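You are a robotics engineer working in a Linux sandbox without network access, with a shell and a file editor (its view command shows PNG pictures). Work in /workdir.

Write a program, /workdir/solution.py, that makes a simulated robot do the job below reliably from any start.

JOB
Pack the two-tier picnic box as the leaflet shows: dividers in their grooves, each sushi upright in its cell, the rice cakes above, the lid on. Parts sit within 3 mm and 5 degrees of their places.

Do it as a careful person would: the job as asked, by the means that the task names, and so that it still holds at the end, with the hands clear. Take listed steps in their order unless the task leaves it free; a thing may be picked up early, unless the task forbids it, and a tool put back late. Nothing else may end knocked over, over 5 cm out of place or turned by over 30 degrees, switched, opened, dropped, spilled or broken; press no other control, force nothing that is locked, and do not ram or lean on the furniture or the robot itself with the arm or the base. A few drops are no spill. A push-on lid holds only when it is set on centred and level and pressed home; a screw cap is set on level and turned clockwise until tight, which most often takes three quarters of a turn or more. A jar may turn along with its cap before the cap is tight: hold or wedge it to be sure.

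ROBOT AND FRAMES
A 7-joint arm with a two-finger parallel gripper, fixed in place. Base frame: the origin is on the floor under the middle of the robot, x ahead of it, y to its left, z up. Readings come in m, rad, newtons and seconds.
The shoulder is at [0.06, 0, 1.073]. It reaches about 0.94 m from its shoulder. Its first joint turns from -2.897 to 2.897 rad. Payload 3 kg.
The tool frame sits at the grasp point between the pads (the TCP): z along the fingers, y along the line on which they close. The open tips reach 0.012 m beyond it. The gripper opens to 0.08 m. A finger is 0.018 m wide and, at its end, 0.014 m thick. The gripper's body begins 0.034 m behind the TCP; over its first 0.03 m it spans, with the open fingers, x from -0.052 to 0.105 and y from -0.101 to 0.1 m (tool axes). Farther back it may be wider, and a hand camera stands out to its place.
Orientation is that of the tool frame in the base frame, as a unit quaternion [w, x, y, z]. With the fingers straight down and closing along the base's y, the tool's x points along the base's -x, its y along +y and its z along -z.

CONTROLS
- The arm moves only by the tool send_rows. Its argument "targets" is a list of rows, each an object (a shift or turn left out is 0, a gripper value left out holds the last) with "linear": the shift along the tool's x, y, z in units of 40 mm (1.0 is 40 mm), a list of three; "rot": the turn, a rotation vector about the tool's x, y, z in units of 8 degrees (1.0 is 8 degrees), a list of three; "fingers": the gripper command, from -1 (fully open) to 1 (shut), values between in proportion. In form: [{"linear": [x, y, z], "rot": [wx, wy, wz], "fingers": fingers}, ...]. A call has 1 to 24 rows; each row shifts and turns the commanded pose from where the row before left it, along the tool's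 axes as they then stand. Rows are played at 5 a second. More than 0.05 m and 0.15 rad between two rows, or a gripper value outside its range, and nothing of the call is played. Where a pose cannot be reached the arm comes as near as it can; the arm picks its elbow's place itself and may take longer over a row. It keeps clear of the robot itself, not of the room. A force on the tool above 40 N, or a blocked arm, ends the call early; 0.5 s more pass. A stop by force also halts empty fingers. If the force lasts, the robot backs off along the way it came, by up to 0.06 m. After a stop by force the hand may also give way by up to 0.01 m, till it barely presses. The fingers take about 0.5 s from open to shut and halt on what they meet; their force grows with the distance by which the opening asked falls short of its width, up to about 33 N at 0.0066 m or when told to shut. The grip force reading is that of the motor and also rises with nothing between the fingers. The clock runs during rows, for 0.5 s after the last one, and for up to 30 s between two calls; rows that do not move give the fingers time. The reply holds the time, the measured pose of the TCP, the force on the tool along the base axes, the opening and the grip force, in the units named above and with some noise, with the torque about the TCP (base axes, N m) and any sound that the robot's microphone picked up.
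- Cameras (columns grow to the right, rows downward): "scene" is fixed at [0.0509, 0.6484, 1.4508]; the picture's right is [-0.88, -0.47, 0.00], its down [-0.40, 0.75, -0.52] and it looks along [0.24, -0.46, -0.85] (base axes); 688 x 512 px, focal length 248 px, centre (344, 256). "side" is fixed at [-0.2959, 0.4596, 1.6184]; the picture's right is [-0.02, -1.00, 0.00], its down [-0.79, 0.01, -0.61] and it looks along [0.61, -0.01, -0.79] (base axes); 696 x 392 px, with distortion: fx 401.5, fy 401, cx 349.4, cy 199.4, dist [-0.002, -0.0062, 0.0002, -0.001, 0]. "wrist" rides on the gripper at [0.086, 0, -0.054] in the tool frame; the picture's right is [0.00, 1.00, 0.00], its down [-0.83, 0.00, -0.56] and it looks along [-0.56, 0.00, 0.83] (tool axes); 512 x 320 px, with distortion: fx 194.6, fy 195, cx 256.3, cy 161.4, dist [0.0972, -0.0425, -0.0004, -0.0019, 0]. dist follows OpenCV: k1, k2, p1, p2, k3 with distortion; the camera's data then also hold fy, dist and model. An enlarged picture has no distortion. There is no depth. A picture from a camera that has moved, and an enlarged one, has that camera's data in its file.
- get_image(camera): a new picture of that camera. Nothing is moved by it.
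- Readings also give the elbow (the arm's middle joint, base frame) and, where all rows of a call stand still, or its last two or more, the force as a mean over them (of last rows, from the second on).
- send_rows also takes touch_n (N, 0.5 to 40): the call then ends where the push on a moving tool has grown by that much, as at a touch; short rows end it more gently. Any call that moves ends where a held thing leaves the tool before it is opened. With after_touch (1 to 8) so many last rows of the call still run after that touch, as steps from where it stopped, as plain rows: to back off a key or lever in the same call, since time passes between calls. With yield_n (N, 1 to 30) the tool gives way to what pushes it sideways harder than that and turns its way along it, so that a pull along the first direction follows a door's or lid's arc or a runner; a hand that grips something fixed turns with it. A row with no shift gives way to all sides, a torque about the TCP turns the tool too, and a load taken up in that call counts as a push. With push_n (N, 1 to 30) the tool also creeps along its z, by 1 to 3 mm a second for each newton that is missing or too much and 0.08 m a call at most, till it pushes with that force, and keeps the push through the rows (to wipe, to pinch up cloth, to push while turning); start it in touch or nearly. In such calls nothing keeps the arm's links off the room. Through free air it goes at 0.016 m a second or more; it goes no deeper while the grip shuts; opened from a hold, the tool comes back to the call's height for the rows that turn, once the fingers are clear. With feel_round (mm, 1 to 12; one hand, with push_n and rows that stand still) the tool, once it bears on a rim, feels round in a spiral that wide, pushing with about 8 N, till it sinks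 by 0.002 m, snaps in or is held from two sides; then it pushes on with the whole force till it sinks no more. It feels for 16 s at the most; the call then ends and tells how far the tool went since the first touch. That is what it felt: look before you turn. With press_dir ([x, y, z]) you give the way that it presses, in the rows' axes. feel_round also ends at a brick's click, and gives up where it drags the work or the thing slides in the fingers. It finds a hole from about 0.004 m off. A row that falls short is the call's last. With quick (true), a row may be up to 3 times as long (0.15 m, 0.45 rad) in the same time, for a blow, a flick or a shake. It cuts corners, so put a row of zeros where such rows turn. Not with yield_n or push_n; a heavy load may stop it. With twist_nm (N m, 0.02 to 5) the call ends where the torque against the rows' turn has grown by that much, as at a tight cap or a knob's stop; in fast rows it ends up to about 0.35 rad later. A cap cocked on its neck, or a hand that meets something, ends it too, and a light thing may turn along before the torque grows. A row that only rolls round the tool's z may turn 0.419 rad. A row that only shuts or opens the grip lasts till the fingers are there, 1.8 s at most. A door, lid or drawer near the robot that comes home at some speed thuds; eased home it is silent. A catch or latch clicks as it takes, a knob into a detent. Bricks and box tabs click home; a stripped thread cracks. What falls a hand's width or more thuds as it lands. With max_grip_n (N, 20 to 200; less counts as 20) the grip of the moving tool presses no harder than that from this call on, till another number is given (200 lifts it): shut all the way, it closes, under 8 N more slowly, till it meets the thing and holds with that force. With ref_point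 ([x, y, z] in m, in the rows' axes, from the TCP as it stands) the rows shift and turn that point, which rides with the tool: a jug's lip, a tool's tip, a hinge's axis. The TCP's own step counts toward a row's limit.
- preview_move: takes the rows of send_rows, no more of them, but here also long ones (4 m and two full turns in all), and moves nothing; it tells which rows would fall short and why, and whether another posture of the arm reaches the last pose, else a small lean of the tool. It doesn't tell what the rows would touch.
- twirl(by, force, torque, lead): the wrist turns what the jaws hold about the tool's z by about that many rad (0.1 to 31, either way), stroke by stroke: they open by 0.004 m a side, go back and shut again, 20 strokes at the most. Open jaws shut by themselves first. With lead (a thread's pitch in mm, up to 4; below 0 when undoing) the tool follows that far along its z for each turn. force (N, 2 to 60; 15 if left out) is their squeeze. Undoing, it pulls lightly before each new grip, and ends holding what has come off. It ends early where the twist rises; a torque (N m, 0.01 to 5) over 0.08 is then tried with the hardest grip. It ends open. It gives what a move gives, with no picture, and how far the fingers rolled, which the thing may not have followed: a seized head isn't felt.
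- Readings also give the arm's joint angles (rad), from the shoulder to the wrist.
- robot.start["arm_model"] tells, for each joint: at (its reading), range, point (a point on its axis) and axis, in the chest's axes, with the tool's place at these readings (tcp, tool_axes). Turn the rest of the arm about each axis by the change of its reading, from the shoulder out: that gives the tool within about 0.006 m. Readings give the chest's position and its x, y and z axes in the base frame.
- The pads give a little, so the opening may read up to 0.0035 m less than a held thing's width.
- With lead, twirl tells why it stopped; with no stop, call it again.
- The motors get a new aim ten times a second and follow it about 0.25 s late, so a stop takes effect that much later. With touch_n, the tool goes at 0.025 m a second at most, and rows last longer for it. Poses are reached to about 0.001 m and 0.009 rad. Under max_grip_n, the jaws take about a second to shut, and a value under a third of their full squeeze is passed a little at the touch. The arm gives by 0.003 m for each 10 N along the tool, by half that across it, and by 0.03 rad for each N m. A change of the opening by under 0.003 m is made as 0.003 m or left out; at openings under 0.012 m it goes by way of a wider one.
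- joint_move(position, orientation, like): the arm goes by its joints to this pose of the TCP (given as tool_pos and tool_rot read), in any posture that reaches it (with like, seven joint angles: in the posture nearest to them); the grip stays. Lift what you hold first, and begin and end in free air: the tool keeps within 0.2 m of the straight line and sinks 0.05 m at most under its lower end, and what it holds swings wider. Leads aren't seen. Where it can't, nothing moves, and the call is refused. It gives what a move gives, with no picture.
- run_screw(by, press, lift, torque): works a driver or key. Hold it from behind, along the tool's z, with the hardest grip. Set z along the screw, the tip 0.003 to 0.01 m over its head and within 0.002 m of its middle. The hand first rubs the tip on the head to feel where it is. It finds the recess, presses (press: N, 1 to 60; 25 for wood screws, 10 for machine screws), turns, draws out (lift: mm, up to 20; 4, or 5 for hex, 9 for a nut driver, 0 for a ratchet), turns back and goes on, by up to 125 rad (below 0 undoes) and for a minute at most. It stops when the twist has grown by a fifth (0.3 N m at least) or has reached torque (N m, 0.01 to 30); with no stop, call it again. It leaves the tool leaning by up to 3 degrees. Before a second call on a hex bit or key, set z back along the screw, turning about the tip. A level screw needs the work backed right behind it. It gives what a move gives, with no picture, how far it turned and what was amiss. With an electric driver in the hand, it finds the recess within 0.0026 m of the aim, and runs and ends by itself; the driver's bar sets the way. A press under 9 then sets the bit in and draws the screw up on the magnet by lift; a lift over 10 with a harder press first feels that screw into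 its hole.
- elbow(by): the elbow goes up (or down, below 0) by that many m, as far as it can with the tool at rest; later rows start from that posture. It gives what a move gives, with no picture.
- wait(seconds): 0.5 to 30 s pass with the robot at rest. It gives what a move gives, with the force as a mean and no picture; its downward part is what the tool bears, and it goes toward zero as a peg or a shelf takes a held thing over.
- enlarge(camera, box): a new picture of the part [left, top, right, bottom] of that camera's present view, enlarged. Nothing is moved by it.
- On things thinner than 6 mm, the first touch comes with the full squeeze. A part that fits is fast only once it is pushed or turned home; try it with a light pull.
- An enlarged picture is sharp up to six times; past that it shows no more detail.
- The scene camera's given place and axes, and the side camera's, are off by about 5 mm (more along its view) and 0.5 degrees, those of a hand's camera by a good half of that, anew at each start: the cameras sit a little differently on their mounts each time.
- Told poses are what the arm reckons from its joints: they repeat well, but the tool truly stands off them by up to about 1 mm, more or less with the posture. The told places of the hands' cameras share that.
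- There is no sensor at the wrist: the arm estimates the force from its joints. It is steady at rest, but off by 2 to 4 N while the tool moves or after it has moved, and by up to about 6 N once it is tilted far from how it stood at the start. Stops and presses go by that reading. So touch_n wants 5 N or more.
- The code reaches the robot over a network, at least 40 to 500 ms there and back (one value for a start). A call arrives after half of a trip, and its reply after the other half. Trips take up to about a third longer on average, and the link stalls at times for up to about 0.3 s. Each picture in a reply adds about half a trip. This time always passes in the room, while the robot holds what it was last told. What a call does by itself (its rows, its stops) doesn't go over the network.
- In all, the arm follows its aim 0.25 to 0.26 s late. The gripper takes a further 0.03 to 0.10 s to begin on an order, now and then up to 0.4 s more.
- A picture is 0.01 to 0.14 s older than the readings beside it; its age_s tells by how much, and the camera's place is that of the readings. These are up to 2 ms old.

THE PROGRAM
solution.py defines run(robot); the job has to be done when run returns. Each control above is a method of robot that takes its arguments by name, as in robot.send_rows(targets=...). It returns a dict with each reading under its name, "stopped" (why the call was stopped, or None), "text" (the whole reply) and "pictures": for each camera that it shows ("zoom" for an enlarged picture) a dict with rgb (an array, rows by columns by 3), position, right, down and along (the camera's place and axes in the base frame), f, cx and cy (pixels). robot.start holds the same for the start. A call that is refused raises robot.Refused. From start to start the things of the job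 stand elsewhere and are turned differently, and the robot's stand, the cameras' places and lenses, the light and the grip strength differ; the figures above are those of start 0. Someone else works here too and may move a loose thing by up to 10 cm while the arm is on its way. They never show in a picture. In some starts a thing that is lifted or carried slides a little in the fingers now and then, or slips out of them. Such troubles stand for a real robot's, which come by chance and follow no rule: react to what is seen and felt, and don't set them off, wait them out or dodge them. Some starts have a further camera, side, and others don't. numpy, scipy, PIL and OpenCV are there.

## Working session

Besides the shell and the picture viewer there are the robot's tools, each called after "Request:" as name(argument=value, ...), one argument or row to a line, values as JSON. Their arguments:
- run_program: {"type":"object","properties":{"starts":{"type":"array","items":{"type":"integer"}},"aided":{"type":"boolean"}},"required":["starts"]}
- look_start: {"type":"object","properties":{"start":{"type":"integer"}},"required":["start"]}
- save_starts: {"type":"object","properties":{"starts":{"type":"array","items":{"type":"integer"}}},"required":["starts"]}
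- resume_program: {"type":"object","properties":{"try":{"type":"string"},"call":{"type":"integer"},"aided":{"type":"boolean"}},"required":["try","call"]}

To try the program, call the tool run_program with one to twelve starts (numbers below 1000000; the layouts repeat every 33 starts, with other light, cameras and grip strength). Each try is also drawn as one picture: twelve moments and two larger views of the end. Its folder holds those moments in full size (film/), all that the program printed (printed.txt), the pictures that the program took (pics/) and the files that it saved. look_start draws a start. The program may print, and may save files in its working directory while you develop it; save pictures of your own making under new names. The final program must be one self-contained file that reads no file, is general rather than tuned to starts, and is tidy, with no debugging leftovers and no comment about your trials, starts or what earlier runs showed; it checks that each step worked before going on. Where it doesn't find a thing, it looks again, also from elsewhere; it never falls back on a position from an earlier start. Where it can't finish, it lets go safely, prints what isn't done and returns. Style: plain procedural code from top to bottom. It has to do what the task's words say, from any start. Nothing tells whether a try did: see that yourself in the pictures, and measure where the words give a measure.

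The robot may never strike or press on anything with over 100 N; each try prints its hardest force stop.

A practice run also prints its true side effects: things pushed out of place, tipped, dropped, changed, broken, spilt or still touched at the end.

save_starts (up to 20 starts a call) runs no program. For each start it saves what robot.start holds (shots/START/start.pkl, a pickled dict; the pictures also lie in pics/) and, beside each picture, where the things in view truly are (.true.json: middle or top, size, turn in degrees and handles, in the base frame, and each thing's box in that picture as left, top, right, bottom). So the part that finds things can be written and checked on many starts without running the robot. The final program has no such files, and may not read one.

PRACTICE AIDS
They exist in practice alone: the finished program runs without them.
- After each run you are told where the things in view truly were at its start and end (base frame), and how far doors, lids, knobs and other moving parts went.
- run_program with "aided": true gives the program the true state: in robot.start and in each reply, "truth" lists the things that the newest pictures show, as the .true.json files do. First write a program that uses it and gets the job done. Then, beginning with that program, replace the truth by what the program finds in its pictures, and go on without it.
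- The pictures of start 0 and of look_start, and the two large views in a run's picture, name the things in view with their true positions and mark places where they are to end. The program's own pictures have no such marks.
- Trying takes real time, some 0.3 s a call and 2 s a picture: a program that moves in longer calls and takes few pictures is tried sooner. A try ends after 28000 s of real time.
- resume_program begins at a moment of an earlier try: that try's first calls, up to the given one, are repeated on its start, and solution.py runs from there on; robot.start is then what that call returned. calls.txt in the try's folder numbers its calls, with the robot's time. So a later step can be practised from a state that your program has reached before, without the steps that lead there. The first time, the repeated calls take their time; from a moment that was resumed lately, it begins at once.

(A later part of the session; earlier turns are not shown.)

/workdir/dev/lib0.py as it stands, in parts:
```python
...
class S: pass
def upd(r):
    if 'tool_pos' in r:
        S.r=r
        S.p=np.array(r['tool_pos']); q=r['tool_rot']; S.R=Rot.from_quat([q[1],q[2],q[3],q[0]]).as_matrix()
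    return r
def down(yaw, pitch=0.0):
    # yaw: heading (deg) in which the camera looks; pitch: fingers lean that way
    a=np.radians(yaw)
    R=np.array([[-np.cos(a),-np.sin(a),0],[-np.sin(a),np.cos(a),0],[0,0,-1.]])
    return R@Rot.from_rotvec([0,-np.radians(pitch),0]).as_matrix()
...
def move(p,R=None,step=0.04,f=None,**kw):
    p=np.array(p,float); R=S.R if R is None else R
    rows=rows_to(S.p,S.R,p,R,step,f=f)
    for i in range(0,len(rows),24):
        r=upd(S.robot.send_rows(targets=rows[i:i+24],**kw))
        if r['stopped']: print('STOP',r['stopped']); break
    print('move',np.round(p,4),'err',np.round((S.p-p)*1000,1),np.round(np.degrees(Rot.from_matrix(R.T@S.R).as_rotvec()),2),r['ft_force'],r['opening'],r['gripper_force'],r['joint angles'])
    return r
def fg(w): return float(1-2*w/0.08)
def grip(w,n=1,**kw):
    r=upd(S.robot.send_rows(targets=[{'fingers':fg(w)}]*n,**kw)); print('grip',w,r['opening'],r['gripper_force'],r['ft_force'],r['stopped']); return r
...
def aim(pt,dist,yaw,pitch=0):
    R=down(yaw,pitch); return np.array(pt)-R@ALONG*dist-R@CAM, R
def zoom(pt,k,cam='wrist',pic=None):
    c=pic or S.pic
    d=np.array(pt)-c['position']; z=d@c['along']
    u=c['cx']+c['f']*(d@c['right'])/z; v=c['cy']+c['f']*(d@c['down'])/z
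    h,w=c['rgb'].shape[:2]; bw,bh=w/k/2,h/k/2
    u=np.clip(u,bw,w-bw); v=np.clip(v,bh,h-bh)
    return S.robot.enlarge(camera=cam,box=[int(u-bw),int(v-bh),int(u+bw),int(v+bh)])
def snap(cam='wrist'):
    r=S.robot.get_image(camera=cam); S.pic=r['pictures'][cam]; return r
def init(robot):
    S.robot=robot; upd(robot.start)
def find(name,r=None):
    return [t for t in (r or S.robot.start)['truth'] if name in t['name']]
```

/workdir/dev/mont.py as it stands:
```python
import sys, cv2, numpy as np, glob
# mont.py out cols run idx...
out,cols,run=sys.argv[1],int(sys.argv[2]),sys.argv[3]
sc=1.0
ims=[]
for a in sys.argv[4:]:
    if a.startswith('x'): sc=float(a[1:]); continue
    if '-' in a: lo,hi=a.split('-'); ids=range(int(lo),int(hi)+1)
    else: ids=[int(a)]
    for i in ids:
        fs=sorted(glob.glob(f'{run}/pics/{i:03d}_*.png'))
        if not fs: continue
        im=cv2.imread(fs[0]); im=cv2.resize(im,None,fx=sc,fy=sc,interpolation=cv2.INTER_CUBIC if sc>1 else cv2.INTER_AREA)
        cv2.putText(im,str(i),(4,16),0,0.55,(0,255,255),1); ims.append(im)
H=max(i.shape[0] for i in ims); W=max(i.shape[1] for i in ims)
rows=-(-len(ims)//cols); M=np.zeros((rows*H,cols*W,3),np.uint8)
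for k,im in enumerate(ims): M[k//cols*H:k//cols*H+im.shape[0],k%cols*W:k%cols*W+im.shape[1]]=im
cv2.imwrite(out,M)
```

View /workdir/tmp/a.png

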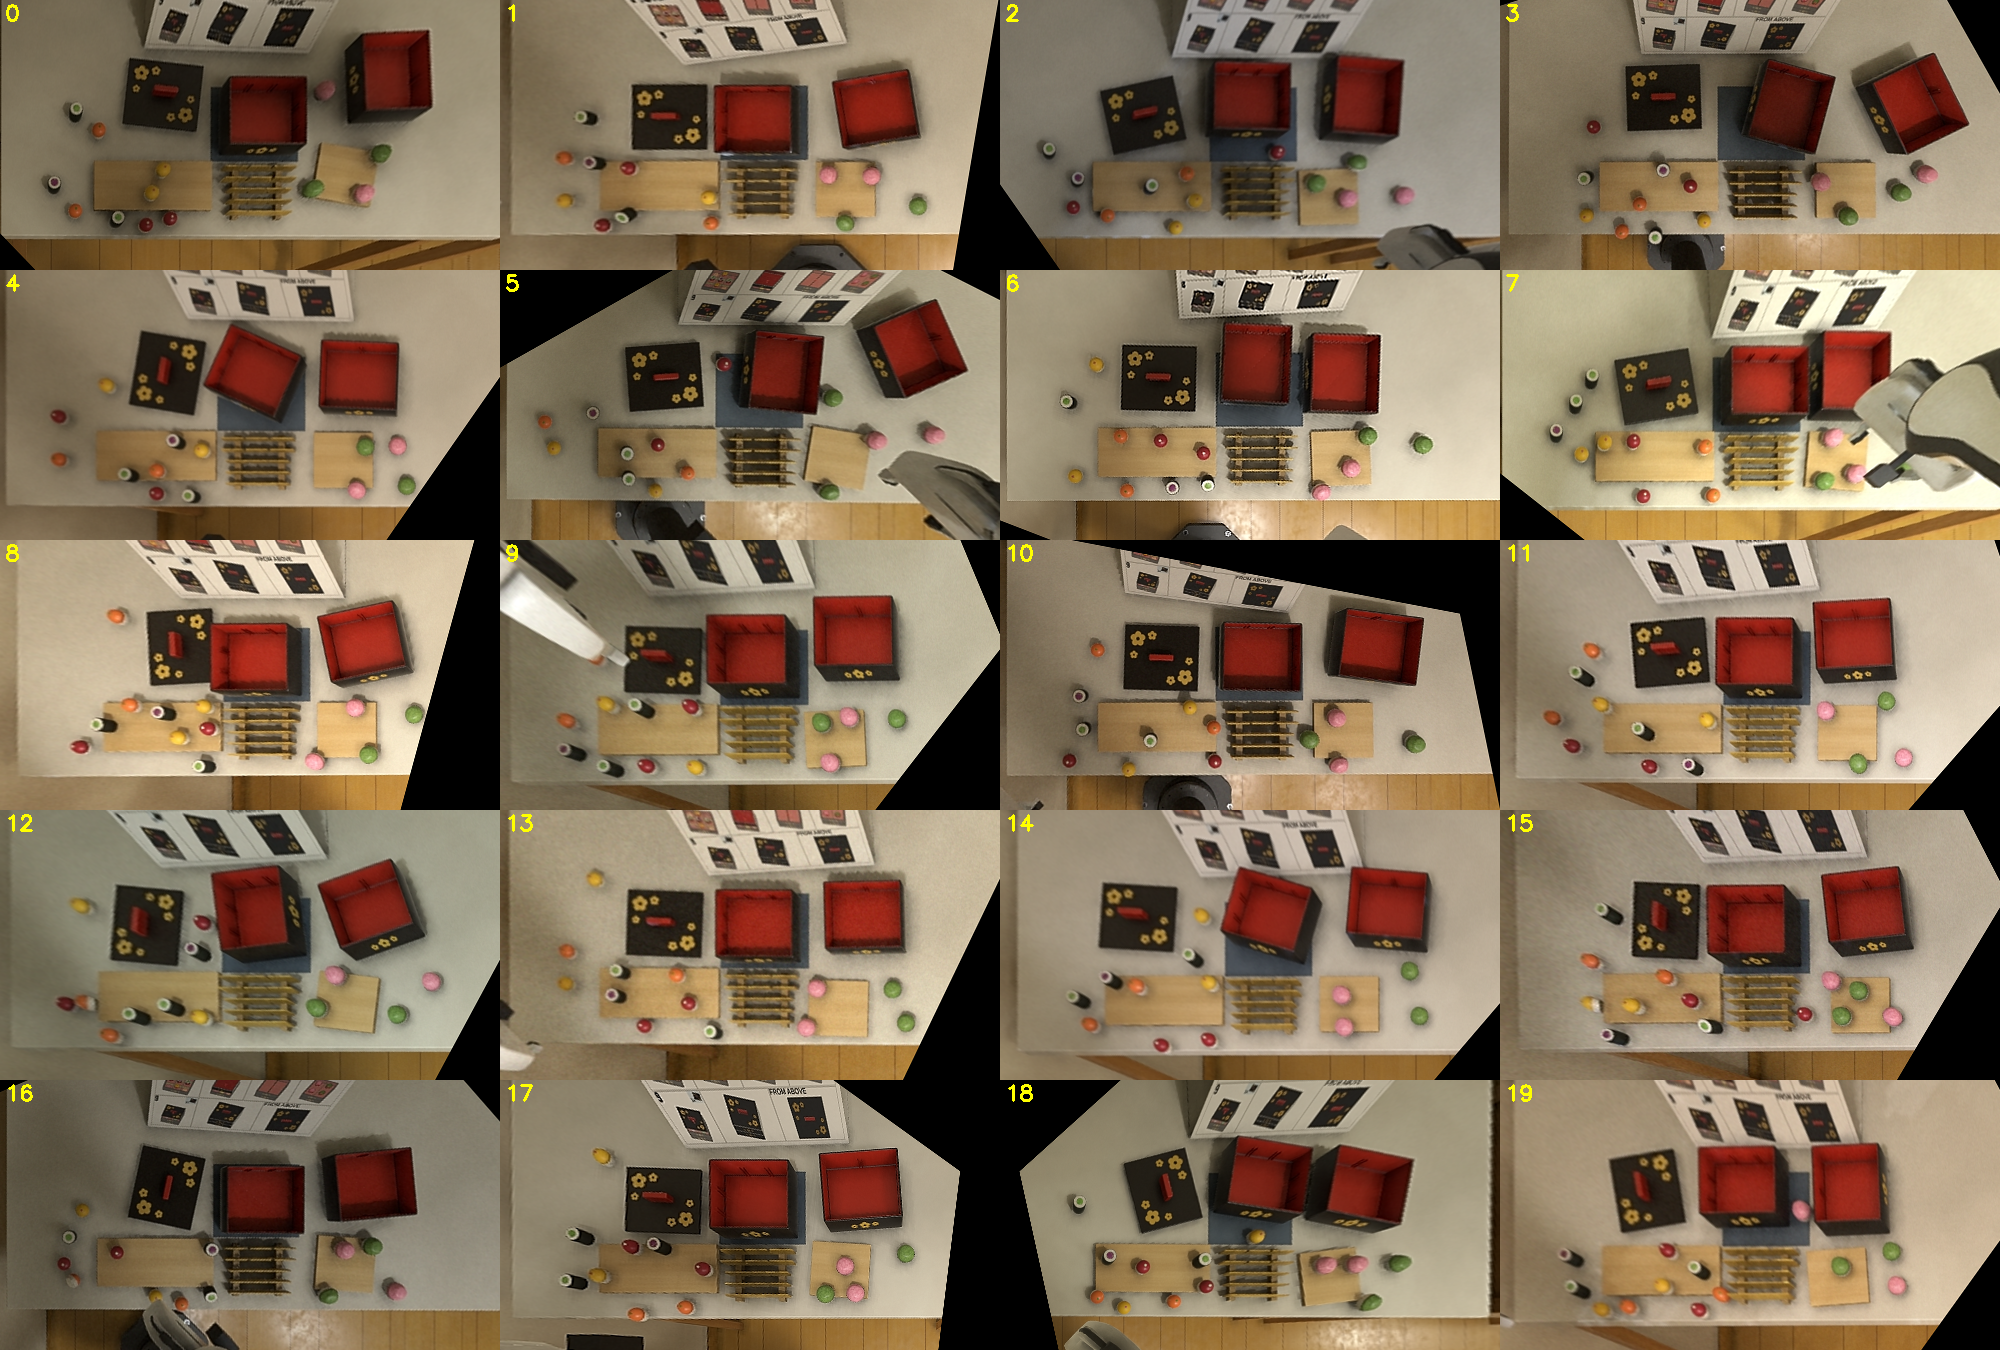

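View /workdir/tmp/b.png

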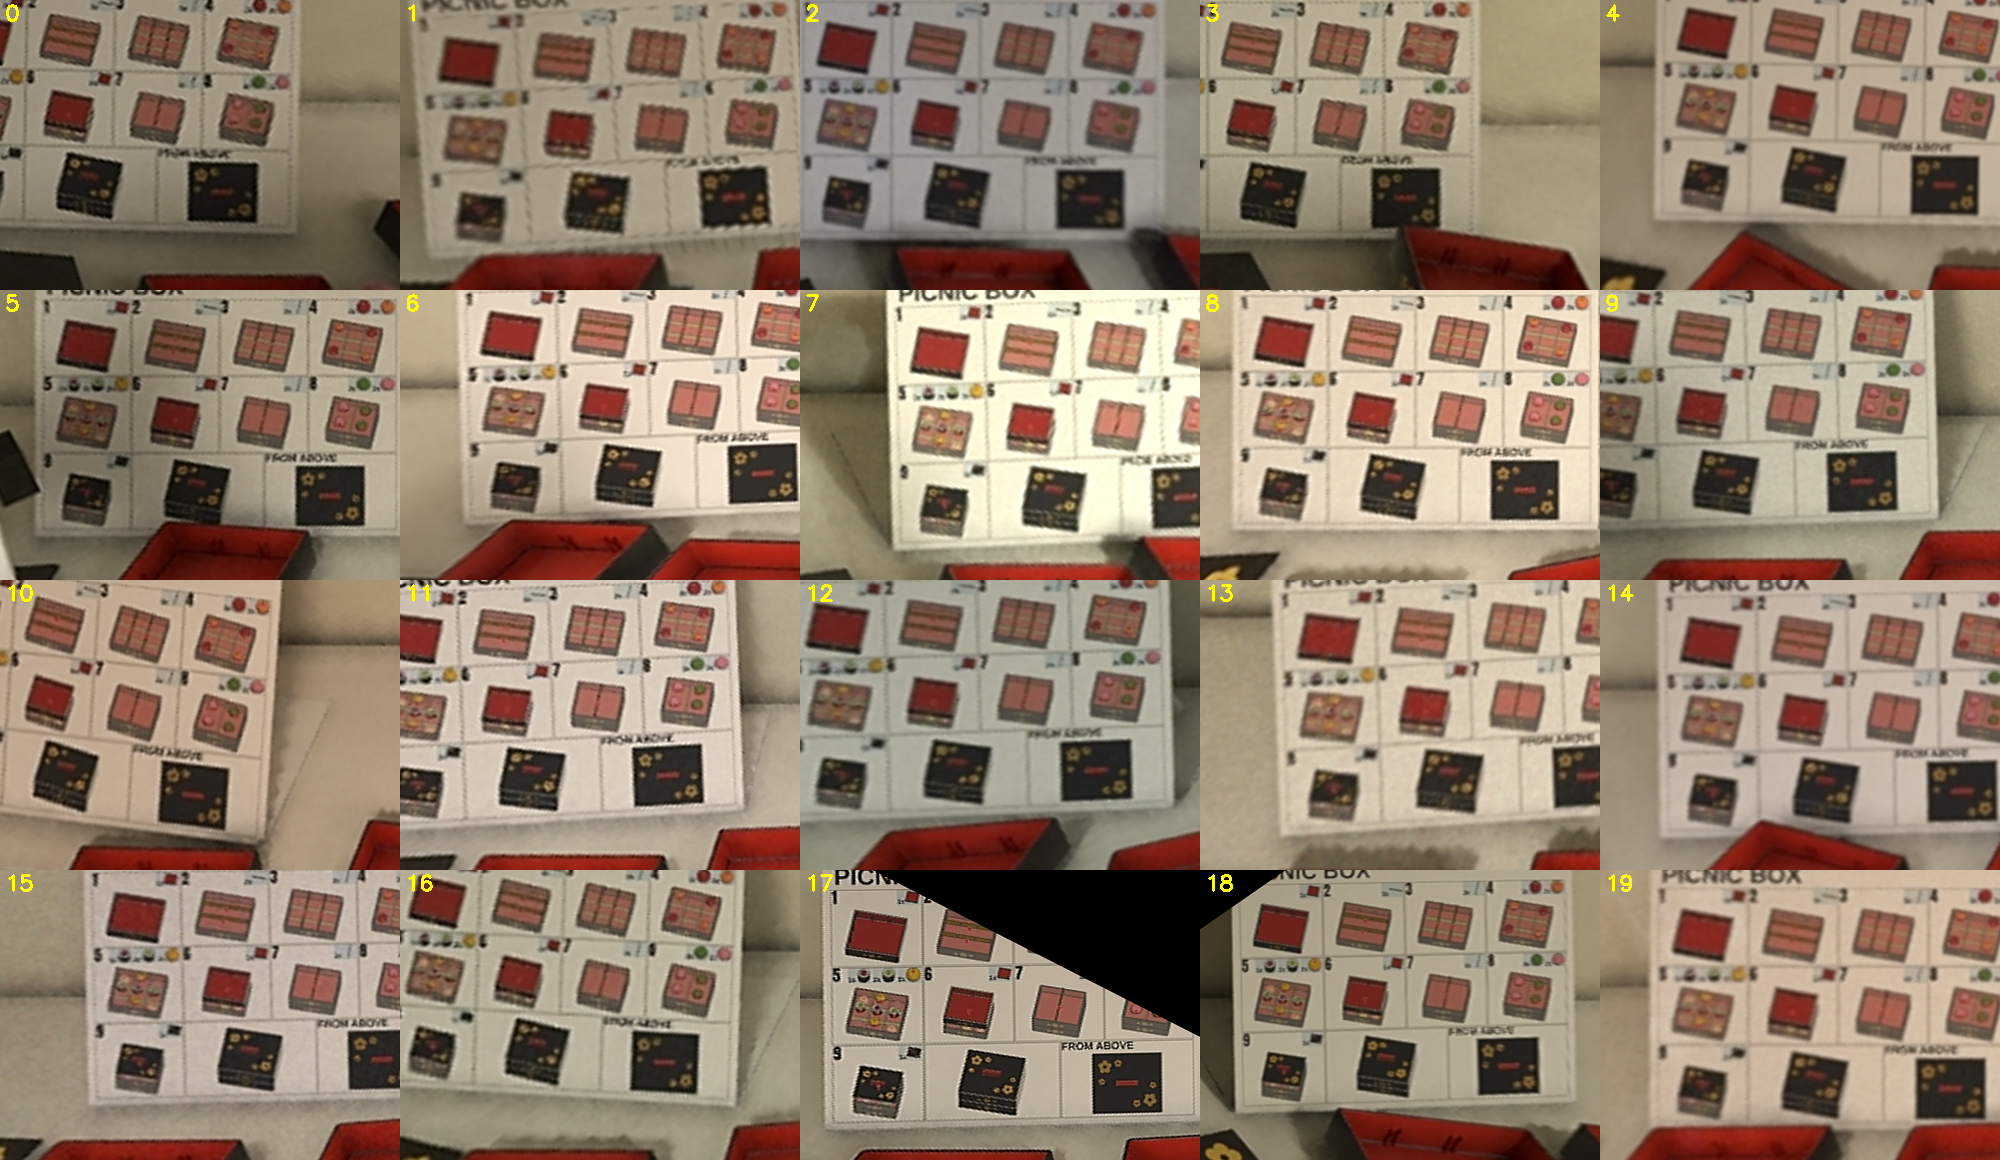

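```bash
cd /workdir; cat > dev/e2.py <<'E'
def truth(name):
    r=snap()
    for t in r['truth']:
        if name in t['name']: print('   T',t['name'],t['centre'],t['yaw'],t['tilt'],t['foot_top_z'])
    return r
def run(robot):
    init(robot)
    lo=np.array(find('lower tier')[0]['centre']); u=np.array([1,-1,0])/2**.5; v=np.array([1,1,0])/2**.5; z=np.array([0,0,1.])
    tp=[t for t in robot.start['truth'] if t['tilt']>100][0]; print(tp)
    c=np.array(tp['centre'])
    move(c+0.2*z,down(45))
    for k in range(3):
        r=upd(robot.send_rows(targets=[{}])); print('zero',np.round((S.p-c-0.2*z)*1000,1),r['tool_rot'],r['ft_force'])
    for k in range(4):
        p=S.p.copy(); r=upd(robot.send_rows(targets=[{'linear':[0.0125,0,0]}])); print('x.5mm',np.round((S.p-p)*1000,1),r['time_s'])
    for k in range(3):
        p=S.p.copy(); r=upd(robot.send_rows(targets=[{'rot':[0,0,0.025]}])); print('rz.2',r['tool_rot'],r['joint angles'])
    for yaw,pi in((45,10),(135,10),(200,10),(70,-30)):
        move(*aim(c,0.17,yaw,pi)); snap(); zoom(c,4)
    # grip test on an upright dome
    t=[t for t in find('tuna') if t['centre'][2]>0.76][0]; c=np.array(t['centre']); print(t)
    move(c+0.1*z,down(60),f=fg(0.06)); move(c+0.004*z,step=0.02,touch_n=8); move(c+0.004*z)
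    snap(); zoom(c,3)
    for w in (0.042,0.038,0.034,0.031,0.028,0.024,0.0):
        grip(w,3)
    move(c+0.05*z); snap(); zoom(S.p,3); print(robot.wait(seconds=1)['ft_force'])
    snap('scene'); zoom(S.p,6,'scene'); snap('side'); zoom(S.p,6,'side')
    move(c+0.016*z); grip(0.04,3); move(c+0.1*z); truth('tuna'); zoom(c,5)
    # lid
    t=find('lid')[0]; c=np.array(t['centre'])
    move(c+0.1*z,down(t['yaw'],0),f=fg(0.04)); 
    print(robot.wait(seconds=1)['ft_force'])
    move(c+0.009*z,step=0.02,touch_n=8)
    grip(0,3); move(c+0.2*z); r=robot.wait(seconds=1); print(r['ft_force'],r['torque']); truth('lid')
    move(np.array([0.45,0.3,1.15]),down(t['yaw'],0))
    snap('scene'); zoom(S.p,4,'scene'); snap('side'); zoom(S.p,4,'side')
    move(np.array([0.5,0.35,1.15]),down(t['yaw'],80))
    snap('scene'); zoom(S.p,3,'scene'); snap('side'); zoom(S.p,4,'side')
    move(c+0.2*z,down(t['yaw'],0)); move(c+0.009*z,step=0.02,touch_n=8); grip(0.04,3); move(c+0.2*z)
    # upper tier
    t=find('upper')[0]; c=np.array(t['centre']); a=np.radians(t['yaw']); b=np.array([-np.sin(a),np.cos(a),0])
    g=c-0.0805*b+0.015*z
    move(g+0.1*z,down(t['yaw'],0),f=fg(0.03)); r=robot.wait(seconds=1); print(r['ft_force'],r['torque'])
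    move(g,step=0.02,touch_n=8); grip(0,3); move(g+0.1*z);  r=robot.wait(seconds=1); print(r['ft_force'],r['torque']); truth('upper')
    move(np.array([0.45,0.2,1.15]),down(t['yaw'],0)); truth('upper')
    snap('scene'); zoom(S.p+0.08*b,4,'scene'); snap('side'); zoom(S.p+0.08*b,4,'side')
    move(np.array([0.5,0.2,1.15]),down(t['yaw']+20,70)); truth('upper')
    snap('scene'); zoom(S.p+0.08*b,3,'scene'); snap('side'); zoom(S.p+0.08*b,4,'side')
    move(g+0.1*z,down(t['yaw'],0)); move(g,step=0.02,touch_n=8); grip(0.03,3); move(g+0.15*z)
E
cat dev/lib0.py dev/e2.py > solution.py
```

```text
(no output)
```

Request:
run_program(
  starts=[16],
  aided=true,
)

```text
start 16: the program ran to its end; ended at 111 s after 92 calls; force stops 0; side effects: pb tuna1 broken; picture: runs/005_start16/film.png
truly, at the start (base frame, m): lower tier middle [0.654, 0.442, 0.767], turned -45.0 degrees; upper tier middle [0.87, 0.279, 0.765], turned -39.0 degrees; picnic box lid middle [0.512, 0.629, 0.754], turned 33.0 degrees; long notched divider middle [0.569, 0.356, 0.756], turned -45.0 degrees; long notched divider middle [0.549, 0.336, 0.756], turned -45.0 degrees; short notched divider middle [0.529, 0.317, 0.756], turned -45.0 degrees; short notched divider middle [0.509, 0.297, 0.756], turned -45.0 degrees; plain divider middle [0.489, 0.277, 0.756], turned -45.0 degrees; salmon sushi middle [0.177, 0.63, 0.756], turned -155.0 degrees; salmon sushi middle [0.329, 0.394, 0.754], turned -41.0 degrees; tuna sushi middle [0.189, 0.677, 0.754], turned -64.0 degrees; tuna sushi middle [0.306, 0.603, 0.764], turned -27.0 degrees; egg sushi middle [0.318, 0.741, 0.754], turned 178.0 degrees; egg sushi middle [0.295, 0.453, 0.754], turned -145.0 degrees; cucumber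 roll middle [0.399, 0.362, 0.759], turned 17.0 degrees; cucumber roll middle [0.248, 0.715, 0.753], turned -10.0 degrees
truly, at the end (base frame, m): lower tier middle [0.654, 0.442, 0.767], turned -45.0 degrees; upper tier middle [0.871, 0.279, 0.765], turned -39.0 degrees; picnic box lid middle [0.507, 0.61, 0.754], turned 51.0 degrees; long notched divider middle [0.569, 0.356, 0.756], turned -45.0 degrees; long notched divider middle [0.549, 0.336, 0.756], turned -45.0 degrees; short notched divider middle [0.529, 0.317, 0.756], turned -45.0 degrees; short notched divider middle [0.509, 0.297, 0.756], turned -45.0 degrees; plain divider middle [0.489, 0.277, 0.756], turned -45.0 degrees; salmon sushi middle [0.177, 0.63, 0.756], turned -155.0 degrees; salmon sushi middle [0.329, 0.394, 0.754], turned -41.0 degrees; tuna sushi middle [0.189, 0.677, 0.754], turned -64.0 degrees; tuna sushi middle [0.307, 0.603, 0.764], turned -27.0 degrees; egg sushi middle [0.318, 0.741, 0.754], turned 178.0 degrees; egg sushi middle [0.295, 0.453, 0.754], turned -145.0 degrees; cucumber roll middle [0.399, 0.362, 0.759], turned 17.0 degrees; cucumber roll middle [0.248, 0.715, 0.753], turned -10.0 degrees
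0.05, 0.1]
   T picnic box lid [0.512, 0.629, 0.945] 33.0 0 [0.931, 0.959]
move [0.45 0.3  1.15] err [ 0.8 -0.3 -0.3] [ 0.03 -0.11  0.12] [-2.1, -3.2, -0.3] 0.0139 25.3 [0.522, -0.215, 0.122, 2.105, 0.026, 1.25, 0.058]
move [0.5  0.35 1.15] err [0.2 0.5 0.1] [-0.64 -0.07 -0.16] [0.6, 1.0, -2.1] 0.0139 25.0 [2.016, -0.995, -1.255, 2.492, -2.587, 0.775, 1.794]
move [0.512 0.629 0.954] err [  -4.  -104.2   73. ] [ -0.17 -30.05   0.14] [-1.5, -1.4, -3.1] 0.0139 24.8 [2.859, -1.145, -1.574, 1.878, -1.632, 1.178, 1.117]
move [0.512 0.629 0.763] err [  -3.9 -104.4  263.6] [0. 0. 0.] [-0.7, -1.0, -0.6] 0.0139 25.0 [2.859, -1.162, -1.566, 1.878, -1.646, 1.19, 1.119]
grip 0.04 0.0398 0.1 [-0.3, -1.1, 1.6] None
move [0.512 0.629 0.954] err [  -3.9 -104.3   72.6] [0. 0. 0.] [-0.5, -1.0, 1.7] 0.0398 0.2 [2.859, -1.162, -1.566, 1.878, -1.646, 1.19, 1.119]
move [0.8193 0.2164 0.88  ] err [-12.2  11.4   5.8] [-0.75 -1.07 -2.75] [-1.0, -1.2, 2.0] 0.0299 0.1 [2.859, -1.536, -1.58, 0.974, -1.553, 1.567, 1.325]
[-1.0, -2.0, 1.1] [0.3, 0.04, -0.04]
move [0.8193 0.2164 0.78  ] err [-8.3  5.9 79.7] [ 0.04 -0.25 -0.  ] [-1.8, -2.5, 1.2] 0.0299 0.1 [2.859, -1.566, -1.604, 0.962, -1.566, 1.529, 1.311]
grip 0 0.0 20.0 [-2.2, -2.9, 1.9] None
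move [0.8193 0.2164 0.88  ] err [ -7.1   3.9 -15.8] [0. 0. 0.] [-0.6, -1.9, 1.5] 0.0 19.5 [2.859, -1.559, -1.6, 0.956, -1.562, 1.536, 1.314]
[-0.6, -1.8, 1.6] [0.24, -0.04, 0.22]
   T upper tier [0.87, 0.279, 0.765] -39.0 0 [0.74, 0.79]
move [0.45 0.2  1.15] err [ 0.6 -2.7 -0.8] [-0.33 -0.25 -0.21] [-0.4, -1.8, 0.6] 0.0 19.8 [2.087, -1.257, -0.991, 2.175, -0.974, 1.824, 1.969]
   T upper tier [0.87, 0.279, 0.765] -39.0 0 [0.74, 0.79]
move [0.5  0.2  1.15] err [-0.7  0.6  0.8] [-0.06  0.24 -0.01] [-0.3, -1.3, -0.1] 0.0 19.7 [1.916, -0.97, -0.969, 2.618, -1.948, 1.693, 1.897]
   T upper tier [0.87, 0.279, 0.765] -39.0 0 [0.74, 0.79]
move [0.8193 0.2164 0.88  ] err [-0.9  0.1 -0.3] [-0.04 -0.11  0.15] [-1.0, -1.7, 0.6] 0.0 20.1 [0.449, 1.072, -0.33, 0.92, 0.309, 1.19, 0.85]
STOP stopped in row 5: the force on the tool changed by as much as was asked; the commanded pose now lies on the row's line, as far along as the tool got
move [0.8193 0.2164 0.78  ] err [ 0.1 -0.2 21. ] [0. 0. 0.] [-3.4, -1.6, 2.7] 0.0 19.3 [0.428, 1.208, -0.302, 0.867, 0.316, 1.101, 0.853]
grip 0.03 0.0299 0.1 [-2.8, 0.3, 0.8] None
move [0.8193 0.2164 0.93  ] err [ 0.2  0.5 -0.9] [ 0.11 -0.04 -0.  ] [-2.8, -3.2, 0.3] 0.0299 0.0 [0.435, 1.025, -0.316, 0.871, 0.279, 1.279, 0.866]
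```

```bash
cd /workdir; ls runs; cat runs/005*/printed.txt | cut -c1-220; ls runs/005*/pics | grep png | tr '\n' ' '
```

```text
002_start1
003_start1
004_start1
005_start16
{'name': 'salmon sushi', 'centre': [0.177, 0.63, 0.756], 'size': [0.034, 0.034, 0.028], 'yaw': -155.0, 'tilt': 128, 'foot_top_z': [0.73, 0.782]}
move [0.177 0.63  0.956] err [-0.4 -0.3 -0.2] [ 0.26 -0.02 -0.13] [-1.3, -2.7, 0.3] 0.0799 0.0 [1.161, 0.41, 0.253, 1.829, -0.129, 0.92, 0.684]
zero [-0.4 -0.6 -0.4] [0.001, -0.382, 0.924, 0.0] [-1.1, -2.1, 0.9]
zero [-0.4 -0.6 -0.3] [0.001, -0.382, 0.924, 0.0] [-1.3, -2.1, 0.9]
zero [-0.4 -0.6 -0.3] [0.001, -0.382, 0.924, 0.0] [-1.2, -2.2, 1.0]
x.5mm [0. 0. 0.] 5.5
x.5mm [-0.6 -0.9  0. ] 6.4
x.5mm [ 0.   0.  -0.1] 7.3
x.5mm [-1.1  0.3 -0.1] 8.2
rz.2 [0.001, -0.382, 0.924, 0.0] [1.159, 0.405, 0.253, 1.836, -0.126, 0.913, 0.688]
rz.2 [0.001, -0.382, 0.924, 0.0] [1.159, 0.405, 0.253, 1.836, -0.126, 0.913, 0.688]
rz.2 [0.001, -0.377, 0.926, 0.0] [1.161, 0.401, 0.253, 1.841, -0.126, 0.911, 0.696]
move [0.1599 0.6129 0.8398] err [0.5 0.4 0.6] [-0.02  0.07 -0.35] [-0.7, -1.7, -0.2] 0.0799 0.1 [1.271, 0.517, 0.138, 2.039, -0.367, 0.473, 0.915]
move [0.1941 0.6129 0.8398] err [ 0.3 -0.4 -0.3] [-0.09 -0.14  0.11] [-0.8, -1.6, 2.2] 0.0799 0.1 [0.688, 0.667, 0.654, 1.977, -0.422, 0.571, -0.787]
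move [0.1997 0.6383 0.8398] err [0.1 0.  0.2] [ 0.13 -0.11 -0.24] [-1.6, -0.1, 0.6] 0.0799 0.0 [0.621, 0.897, 0.838, 1.682, -0.59, 0.976, -1.841]
move [0.1891 0.6633 0.8357] err [-0.5  0.3  0.3] [ 0.15 -0.1   0.52] [-1.3, -1.4, -0.2] 0.0799 0.1 [1.18, 1.119, 0.347, 0.913, -0.215, 1.663, 0.244]
{'name': 'tuna sushi', 'centre': [0.306, 0.603, 0.764], 'size': [0.034, 0.034, 0.028], 'yaw': -27.0, 'tilt': 0, 'foot_top_z': [0.75, 0.778]}
move [0.306 0.603 0.864] err [ 0.4 -0.8 -0.4] [-0.47  0.13 -0.  ] [-0.1, -1.9, 0.5] 0.0598 0.0 [0.885, 0.599, 0.325, 1.812, -0.25, 0.771, 0.288]
move [0.306 0.603 0.768] err [ 1.3  0.6 -0.1] [ 0.16 -0.04  0.  ] [-1.0, -2.2, 3.6] 0.0598 0.0 [0.929, 0.789, 0.265, 1.765, -0.311, 0.63, 0.325]
move [0.306 0.603 0.768] err [-0.5 -0.3 -0.5] [0. 0. 0.] [0.6, -2.8, 1.8] 0.0598 0.0 [0.93, 0.787, 0.265, 1.77, -0.312, 0.628, 0.328]
grip 0.042 0.0422 0.2 [0.8, -3.0, 1.8] None
grip 0.038 0.0381 0.0 [0.8, -3.1, 1.8] None
grip 0.034 0.034 0.2 [0.5, -2.9, 2.0] None
grip 0.031 0.0313 1.4 [0.7, -3.0, 1.8] None
grip 0.028 0.0289 3.3 [0.6, -3.1, 1.9] None
grip 0.024 0.0255 7.1 [0.6, -2.8, 1.9] None
grip 0.0 0.0146 23.8 [0.6, -2.9, 1.9] None
move [0.306 0.603 0.814] err [-0.5  0.3  0.2] [0.04 0.16 0.  ] [-1.9, -3.0, 1.1] 0.0119 17.3 [0.908, 0.693, 0.295, 1.796, -0.284, 0.696, 0.311]
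[-1.4, -3.4, 2.0]
move [0.306 0.603 0.78 ] err [0.4 0.  1. ] [-0.2  -0.11 -0.  ] [-1.9, -2.1, 1.4] 0.0119 16.7 [0.922, 0.761, 0.274, 1.777, -0.304, 0.646, 0.323]
grip 0.04 0.0398 0.0 [-1.5, -2.1, 1.0] None
move [0.306 0.603 0.864] err [-1.5  0.  -0.4] [0. 0. 0.] [-1.1, -0.6, 1.4] 0.0398 0.0 [0.887, 0.599, 0.325, 1.812, -0.251, 0.773, 0.293]
   T tuna sushi [0.189, 0.677, 0.754] -64.0 0 [0.74, 0.768]
   T tuna sushi [0.307, 0.603, 0.764] -27.0 0 [0.75, 0.778]
move [0.512 0.629 0.854] err [1.4 0.9 1.3] [-0.14  0.08 -0.24] [-0.1, -1.0, 2.9] 0.0398 0.0 [0.84, 1.016, 0.178, 1.056, -0.169, 1.084, 0.435]
[1.0, -1.8, 0.6]
move [0.512 0.629 0.763] err [-0.1  0.2 -0.5] [ 0.18 -0.19 -0.11] [-0.8, -1.9, 1.7] 0.0398 0.0 [0.855, 1.182, 0.162, 0.997, -0.182, 0.974, 0.436]
grip 0 0.0139 25.0 [-1.4, -1.4, 2.0] None
move [0.512 0.629 0.954] err [-0.7  0.3 -0.3] [-0.03  0.11  0.  ] [0.0, 0.4, -2.4] 0.0139 25.2 [0.843, 0.892, 0.185, 1.021, -0.152, 1.239, 0.435]
[-0.6, 0.1, -2.3] [0.01, -0.05, 0.1]
   T picnic box lid [0.512, 0.629, 0.945] 33.0 0 [0.931, 0.959]
move [0.45 0.3  1.15] err [ 0.8 -0.3 -0.3] [ 0.03 -0.11  0.12] [-2.1, -3.2, -0.3] 0.0139 25.3 [0.522, -0.215, 0.122, 2.105, 0.026, 1.25, 0.058]
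move [0.5  0.35 1.15] err [0.2 0.5 0.1] [-0.64 -0.07 -0.16] [0.6, 1.0, -2.1] 0.0139 25.0 [2.016, -0.995, -1.255, 2.492, -2.587, 0.775, 1.794]
move [0.512 0.629 0.954] err [  -4.  -104.2   73. ] [ -0.17 -30.05   0.14] [-1.5, -1.4, -3.1] 0.0139 24.8 [2.859, -1.145, -1.574, 1.878, -1.632, 1.178, 1.117]
move [0.512 0.629 0.763] err [  -3.9 -104.4  263.6] [0. 0. 0.] [-0.7, -1.0, -0.6] 0.0139 25.0 [2.859, -1.162, -1.566, 1.878, -1.646, 1.19, 1.119]
grip 0.04 0.0398 0.1 [-0.3, -1.1, 1.6] None
move [0.512 0.629 0.954] err [  -3.9 -104.3   72.6] [0. 0. 0.] [-0.5, -1.0, 1.7] 0.0398 0.2 [2.859, -1.162, -1.566, 1.878, -1.646, 1.19, 1.119]
move [0.8193 0.2164 0.88  ] err [-12.2  11.4   5.8] [-0.75 -1.07 -2.75] [-1.0, -1.2, 2.0] 0.0299 0.1 [2.859, -1.536, -1.58, 0.974, -1.553, 1.567, 1.325]
[-1.0, -2.0, 1.1] [0.3, 0.04, -0.04]
move [0.8193 0.2164 0.78  ] err [-8.3  5.9 79.7] [ 0.04 -0.25 -0.  ] [-1.8, -2.5, 1.2] 0.0299 0.1 [2.859, -1.566, -1.604, 0.962, -1.566, 1.529, 1.311]
grip 0 0.0 20.0 [-2.2, -2.9, 1.9] None
move [0.8193 0.2164 0.88  ] err [ -7.1   3.9 -15.8] [0. 0. 0.] [-0.6, -1.9, 1.5] 0.0 19.5 [2.859, -1.559, -1.6, 0.956, -1.562, 1.536, 1.314]
[-0.6, -1.8, 1.6] [0.24, -0.04, 0.22]
   T upper tier [0.87, 0.279, 0.765] -39.0 0 [0.74, 0.79]
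move [0.45 0.2  1.15] err [ 0.6 -2.7 -0.8] [-0.33 -0.25 -0.21] [-0.4, -1.8, 0.6] 0.0 19.8 [2.087, -1.257, -0.991, 2.175, -0.974, 1.824, 1.969]
   T upper tier [0.87, 0.279, 0.765] -39.0 0 [0.74, 0.79]
move [0.5  0.2  1.15] err [-0.7  0.6  0.8] [-0.06  0.24 -0.01] [-0.3, -1.3, -0.1] 0.0 19.7 [1.916, -0.97, -0.969, 2.618, -1.948, 1.693, 1.897]
   T upper tier [0.87, 0.279, 0.765] -39.0 0 [0.74, 0.79]
move [0.8193 0.2164 0.88  ] err [-0.9  0.1 -0.3] [-0.04 -0.11  0.15] [-1.0, -1.7, 0.6] 0.0 20.1 [0.449, 1.072, -0.33, 0.92, 0.309, 1.19, 0.85]
STOP stopped in row 5: the force on the tool changed by as much as was asked; the commanded pose now lies on the row's line, as far along as the tool got
move [0.8193 0.2164 0.78  ] err [ 0.1 -0.2 21. ] [0. 0. 0.] [-3.4, -1.6, 2.7] 0.0 19.3 [0.428, 1.208, -0.302, 0.867, 0.316, 1.101, 0.853]
grip 0.03 0.0299 0.1 [-2.8, 0.3, 0.8] None
move [0.8193 0.2164 0.93  ] err [ 0.2  0.5 -0.9] [ 0.11 -0.04 -0.  ] [-2.8, -3.2, 0.3] 0.0299 0.0 [0.435, 1.025, -0.316, 0.871, 0.279, 1.279, 0.866]
000_scene.png 000_side.png 000_wrist.png 015_wrist.png 016_zoom.png 018_wrist.png 020_zoom.png 022_wrist.png 023_zoom.png 026_wrist.png 027_zoom.png 032_wrist.png 033_zoom.png 044_wrist.png 045_zoom.png 047_scene.png 048_zoom.png 049_side.png 050_zoom.png 054_wrist.png 055_zoom.png 064_wrist.png 067_scene.png 068_zoom.png 069_side.png 070_zoom.png 073_scene.png 074_zoom.png 075_side.png 076_zoom.png 090_wrist.png 092_wrist.png 093_scene.png 094_zoom.png 095_side.png 096_zoom.png 098_wrist.png 099_scene.png 100_zoom.png 101_side.png 102_zoom.png 
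```

```bash
cd /workdir; python3 dev/mont.py tmp/a.png 3 runs/005_start16 16 20 23 27 33 45 55 64 x0.74 48 50 68 70 74 76 94
```

```text
(no output)
```

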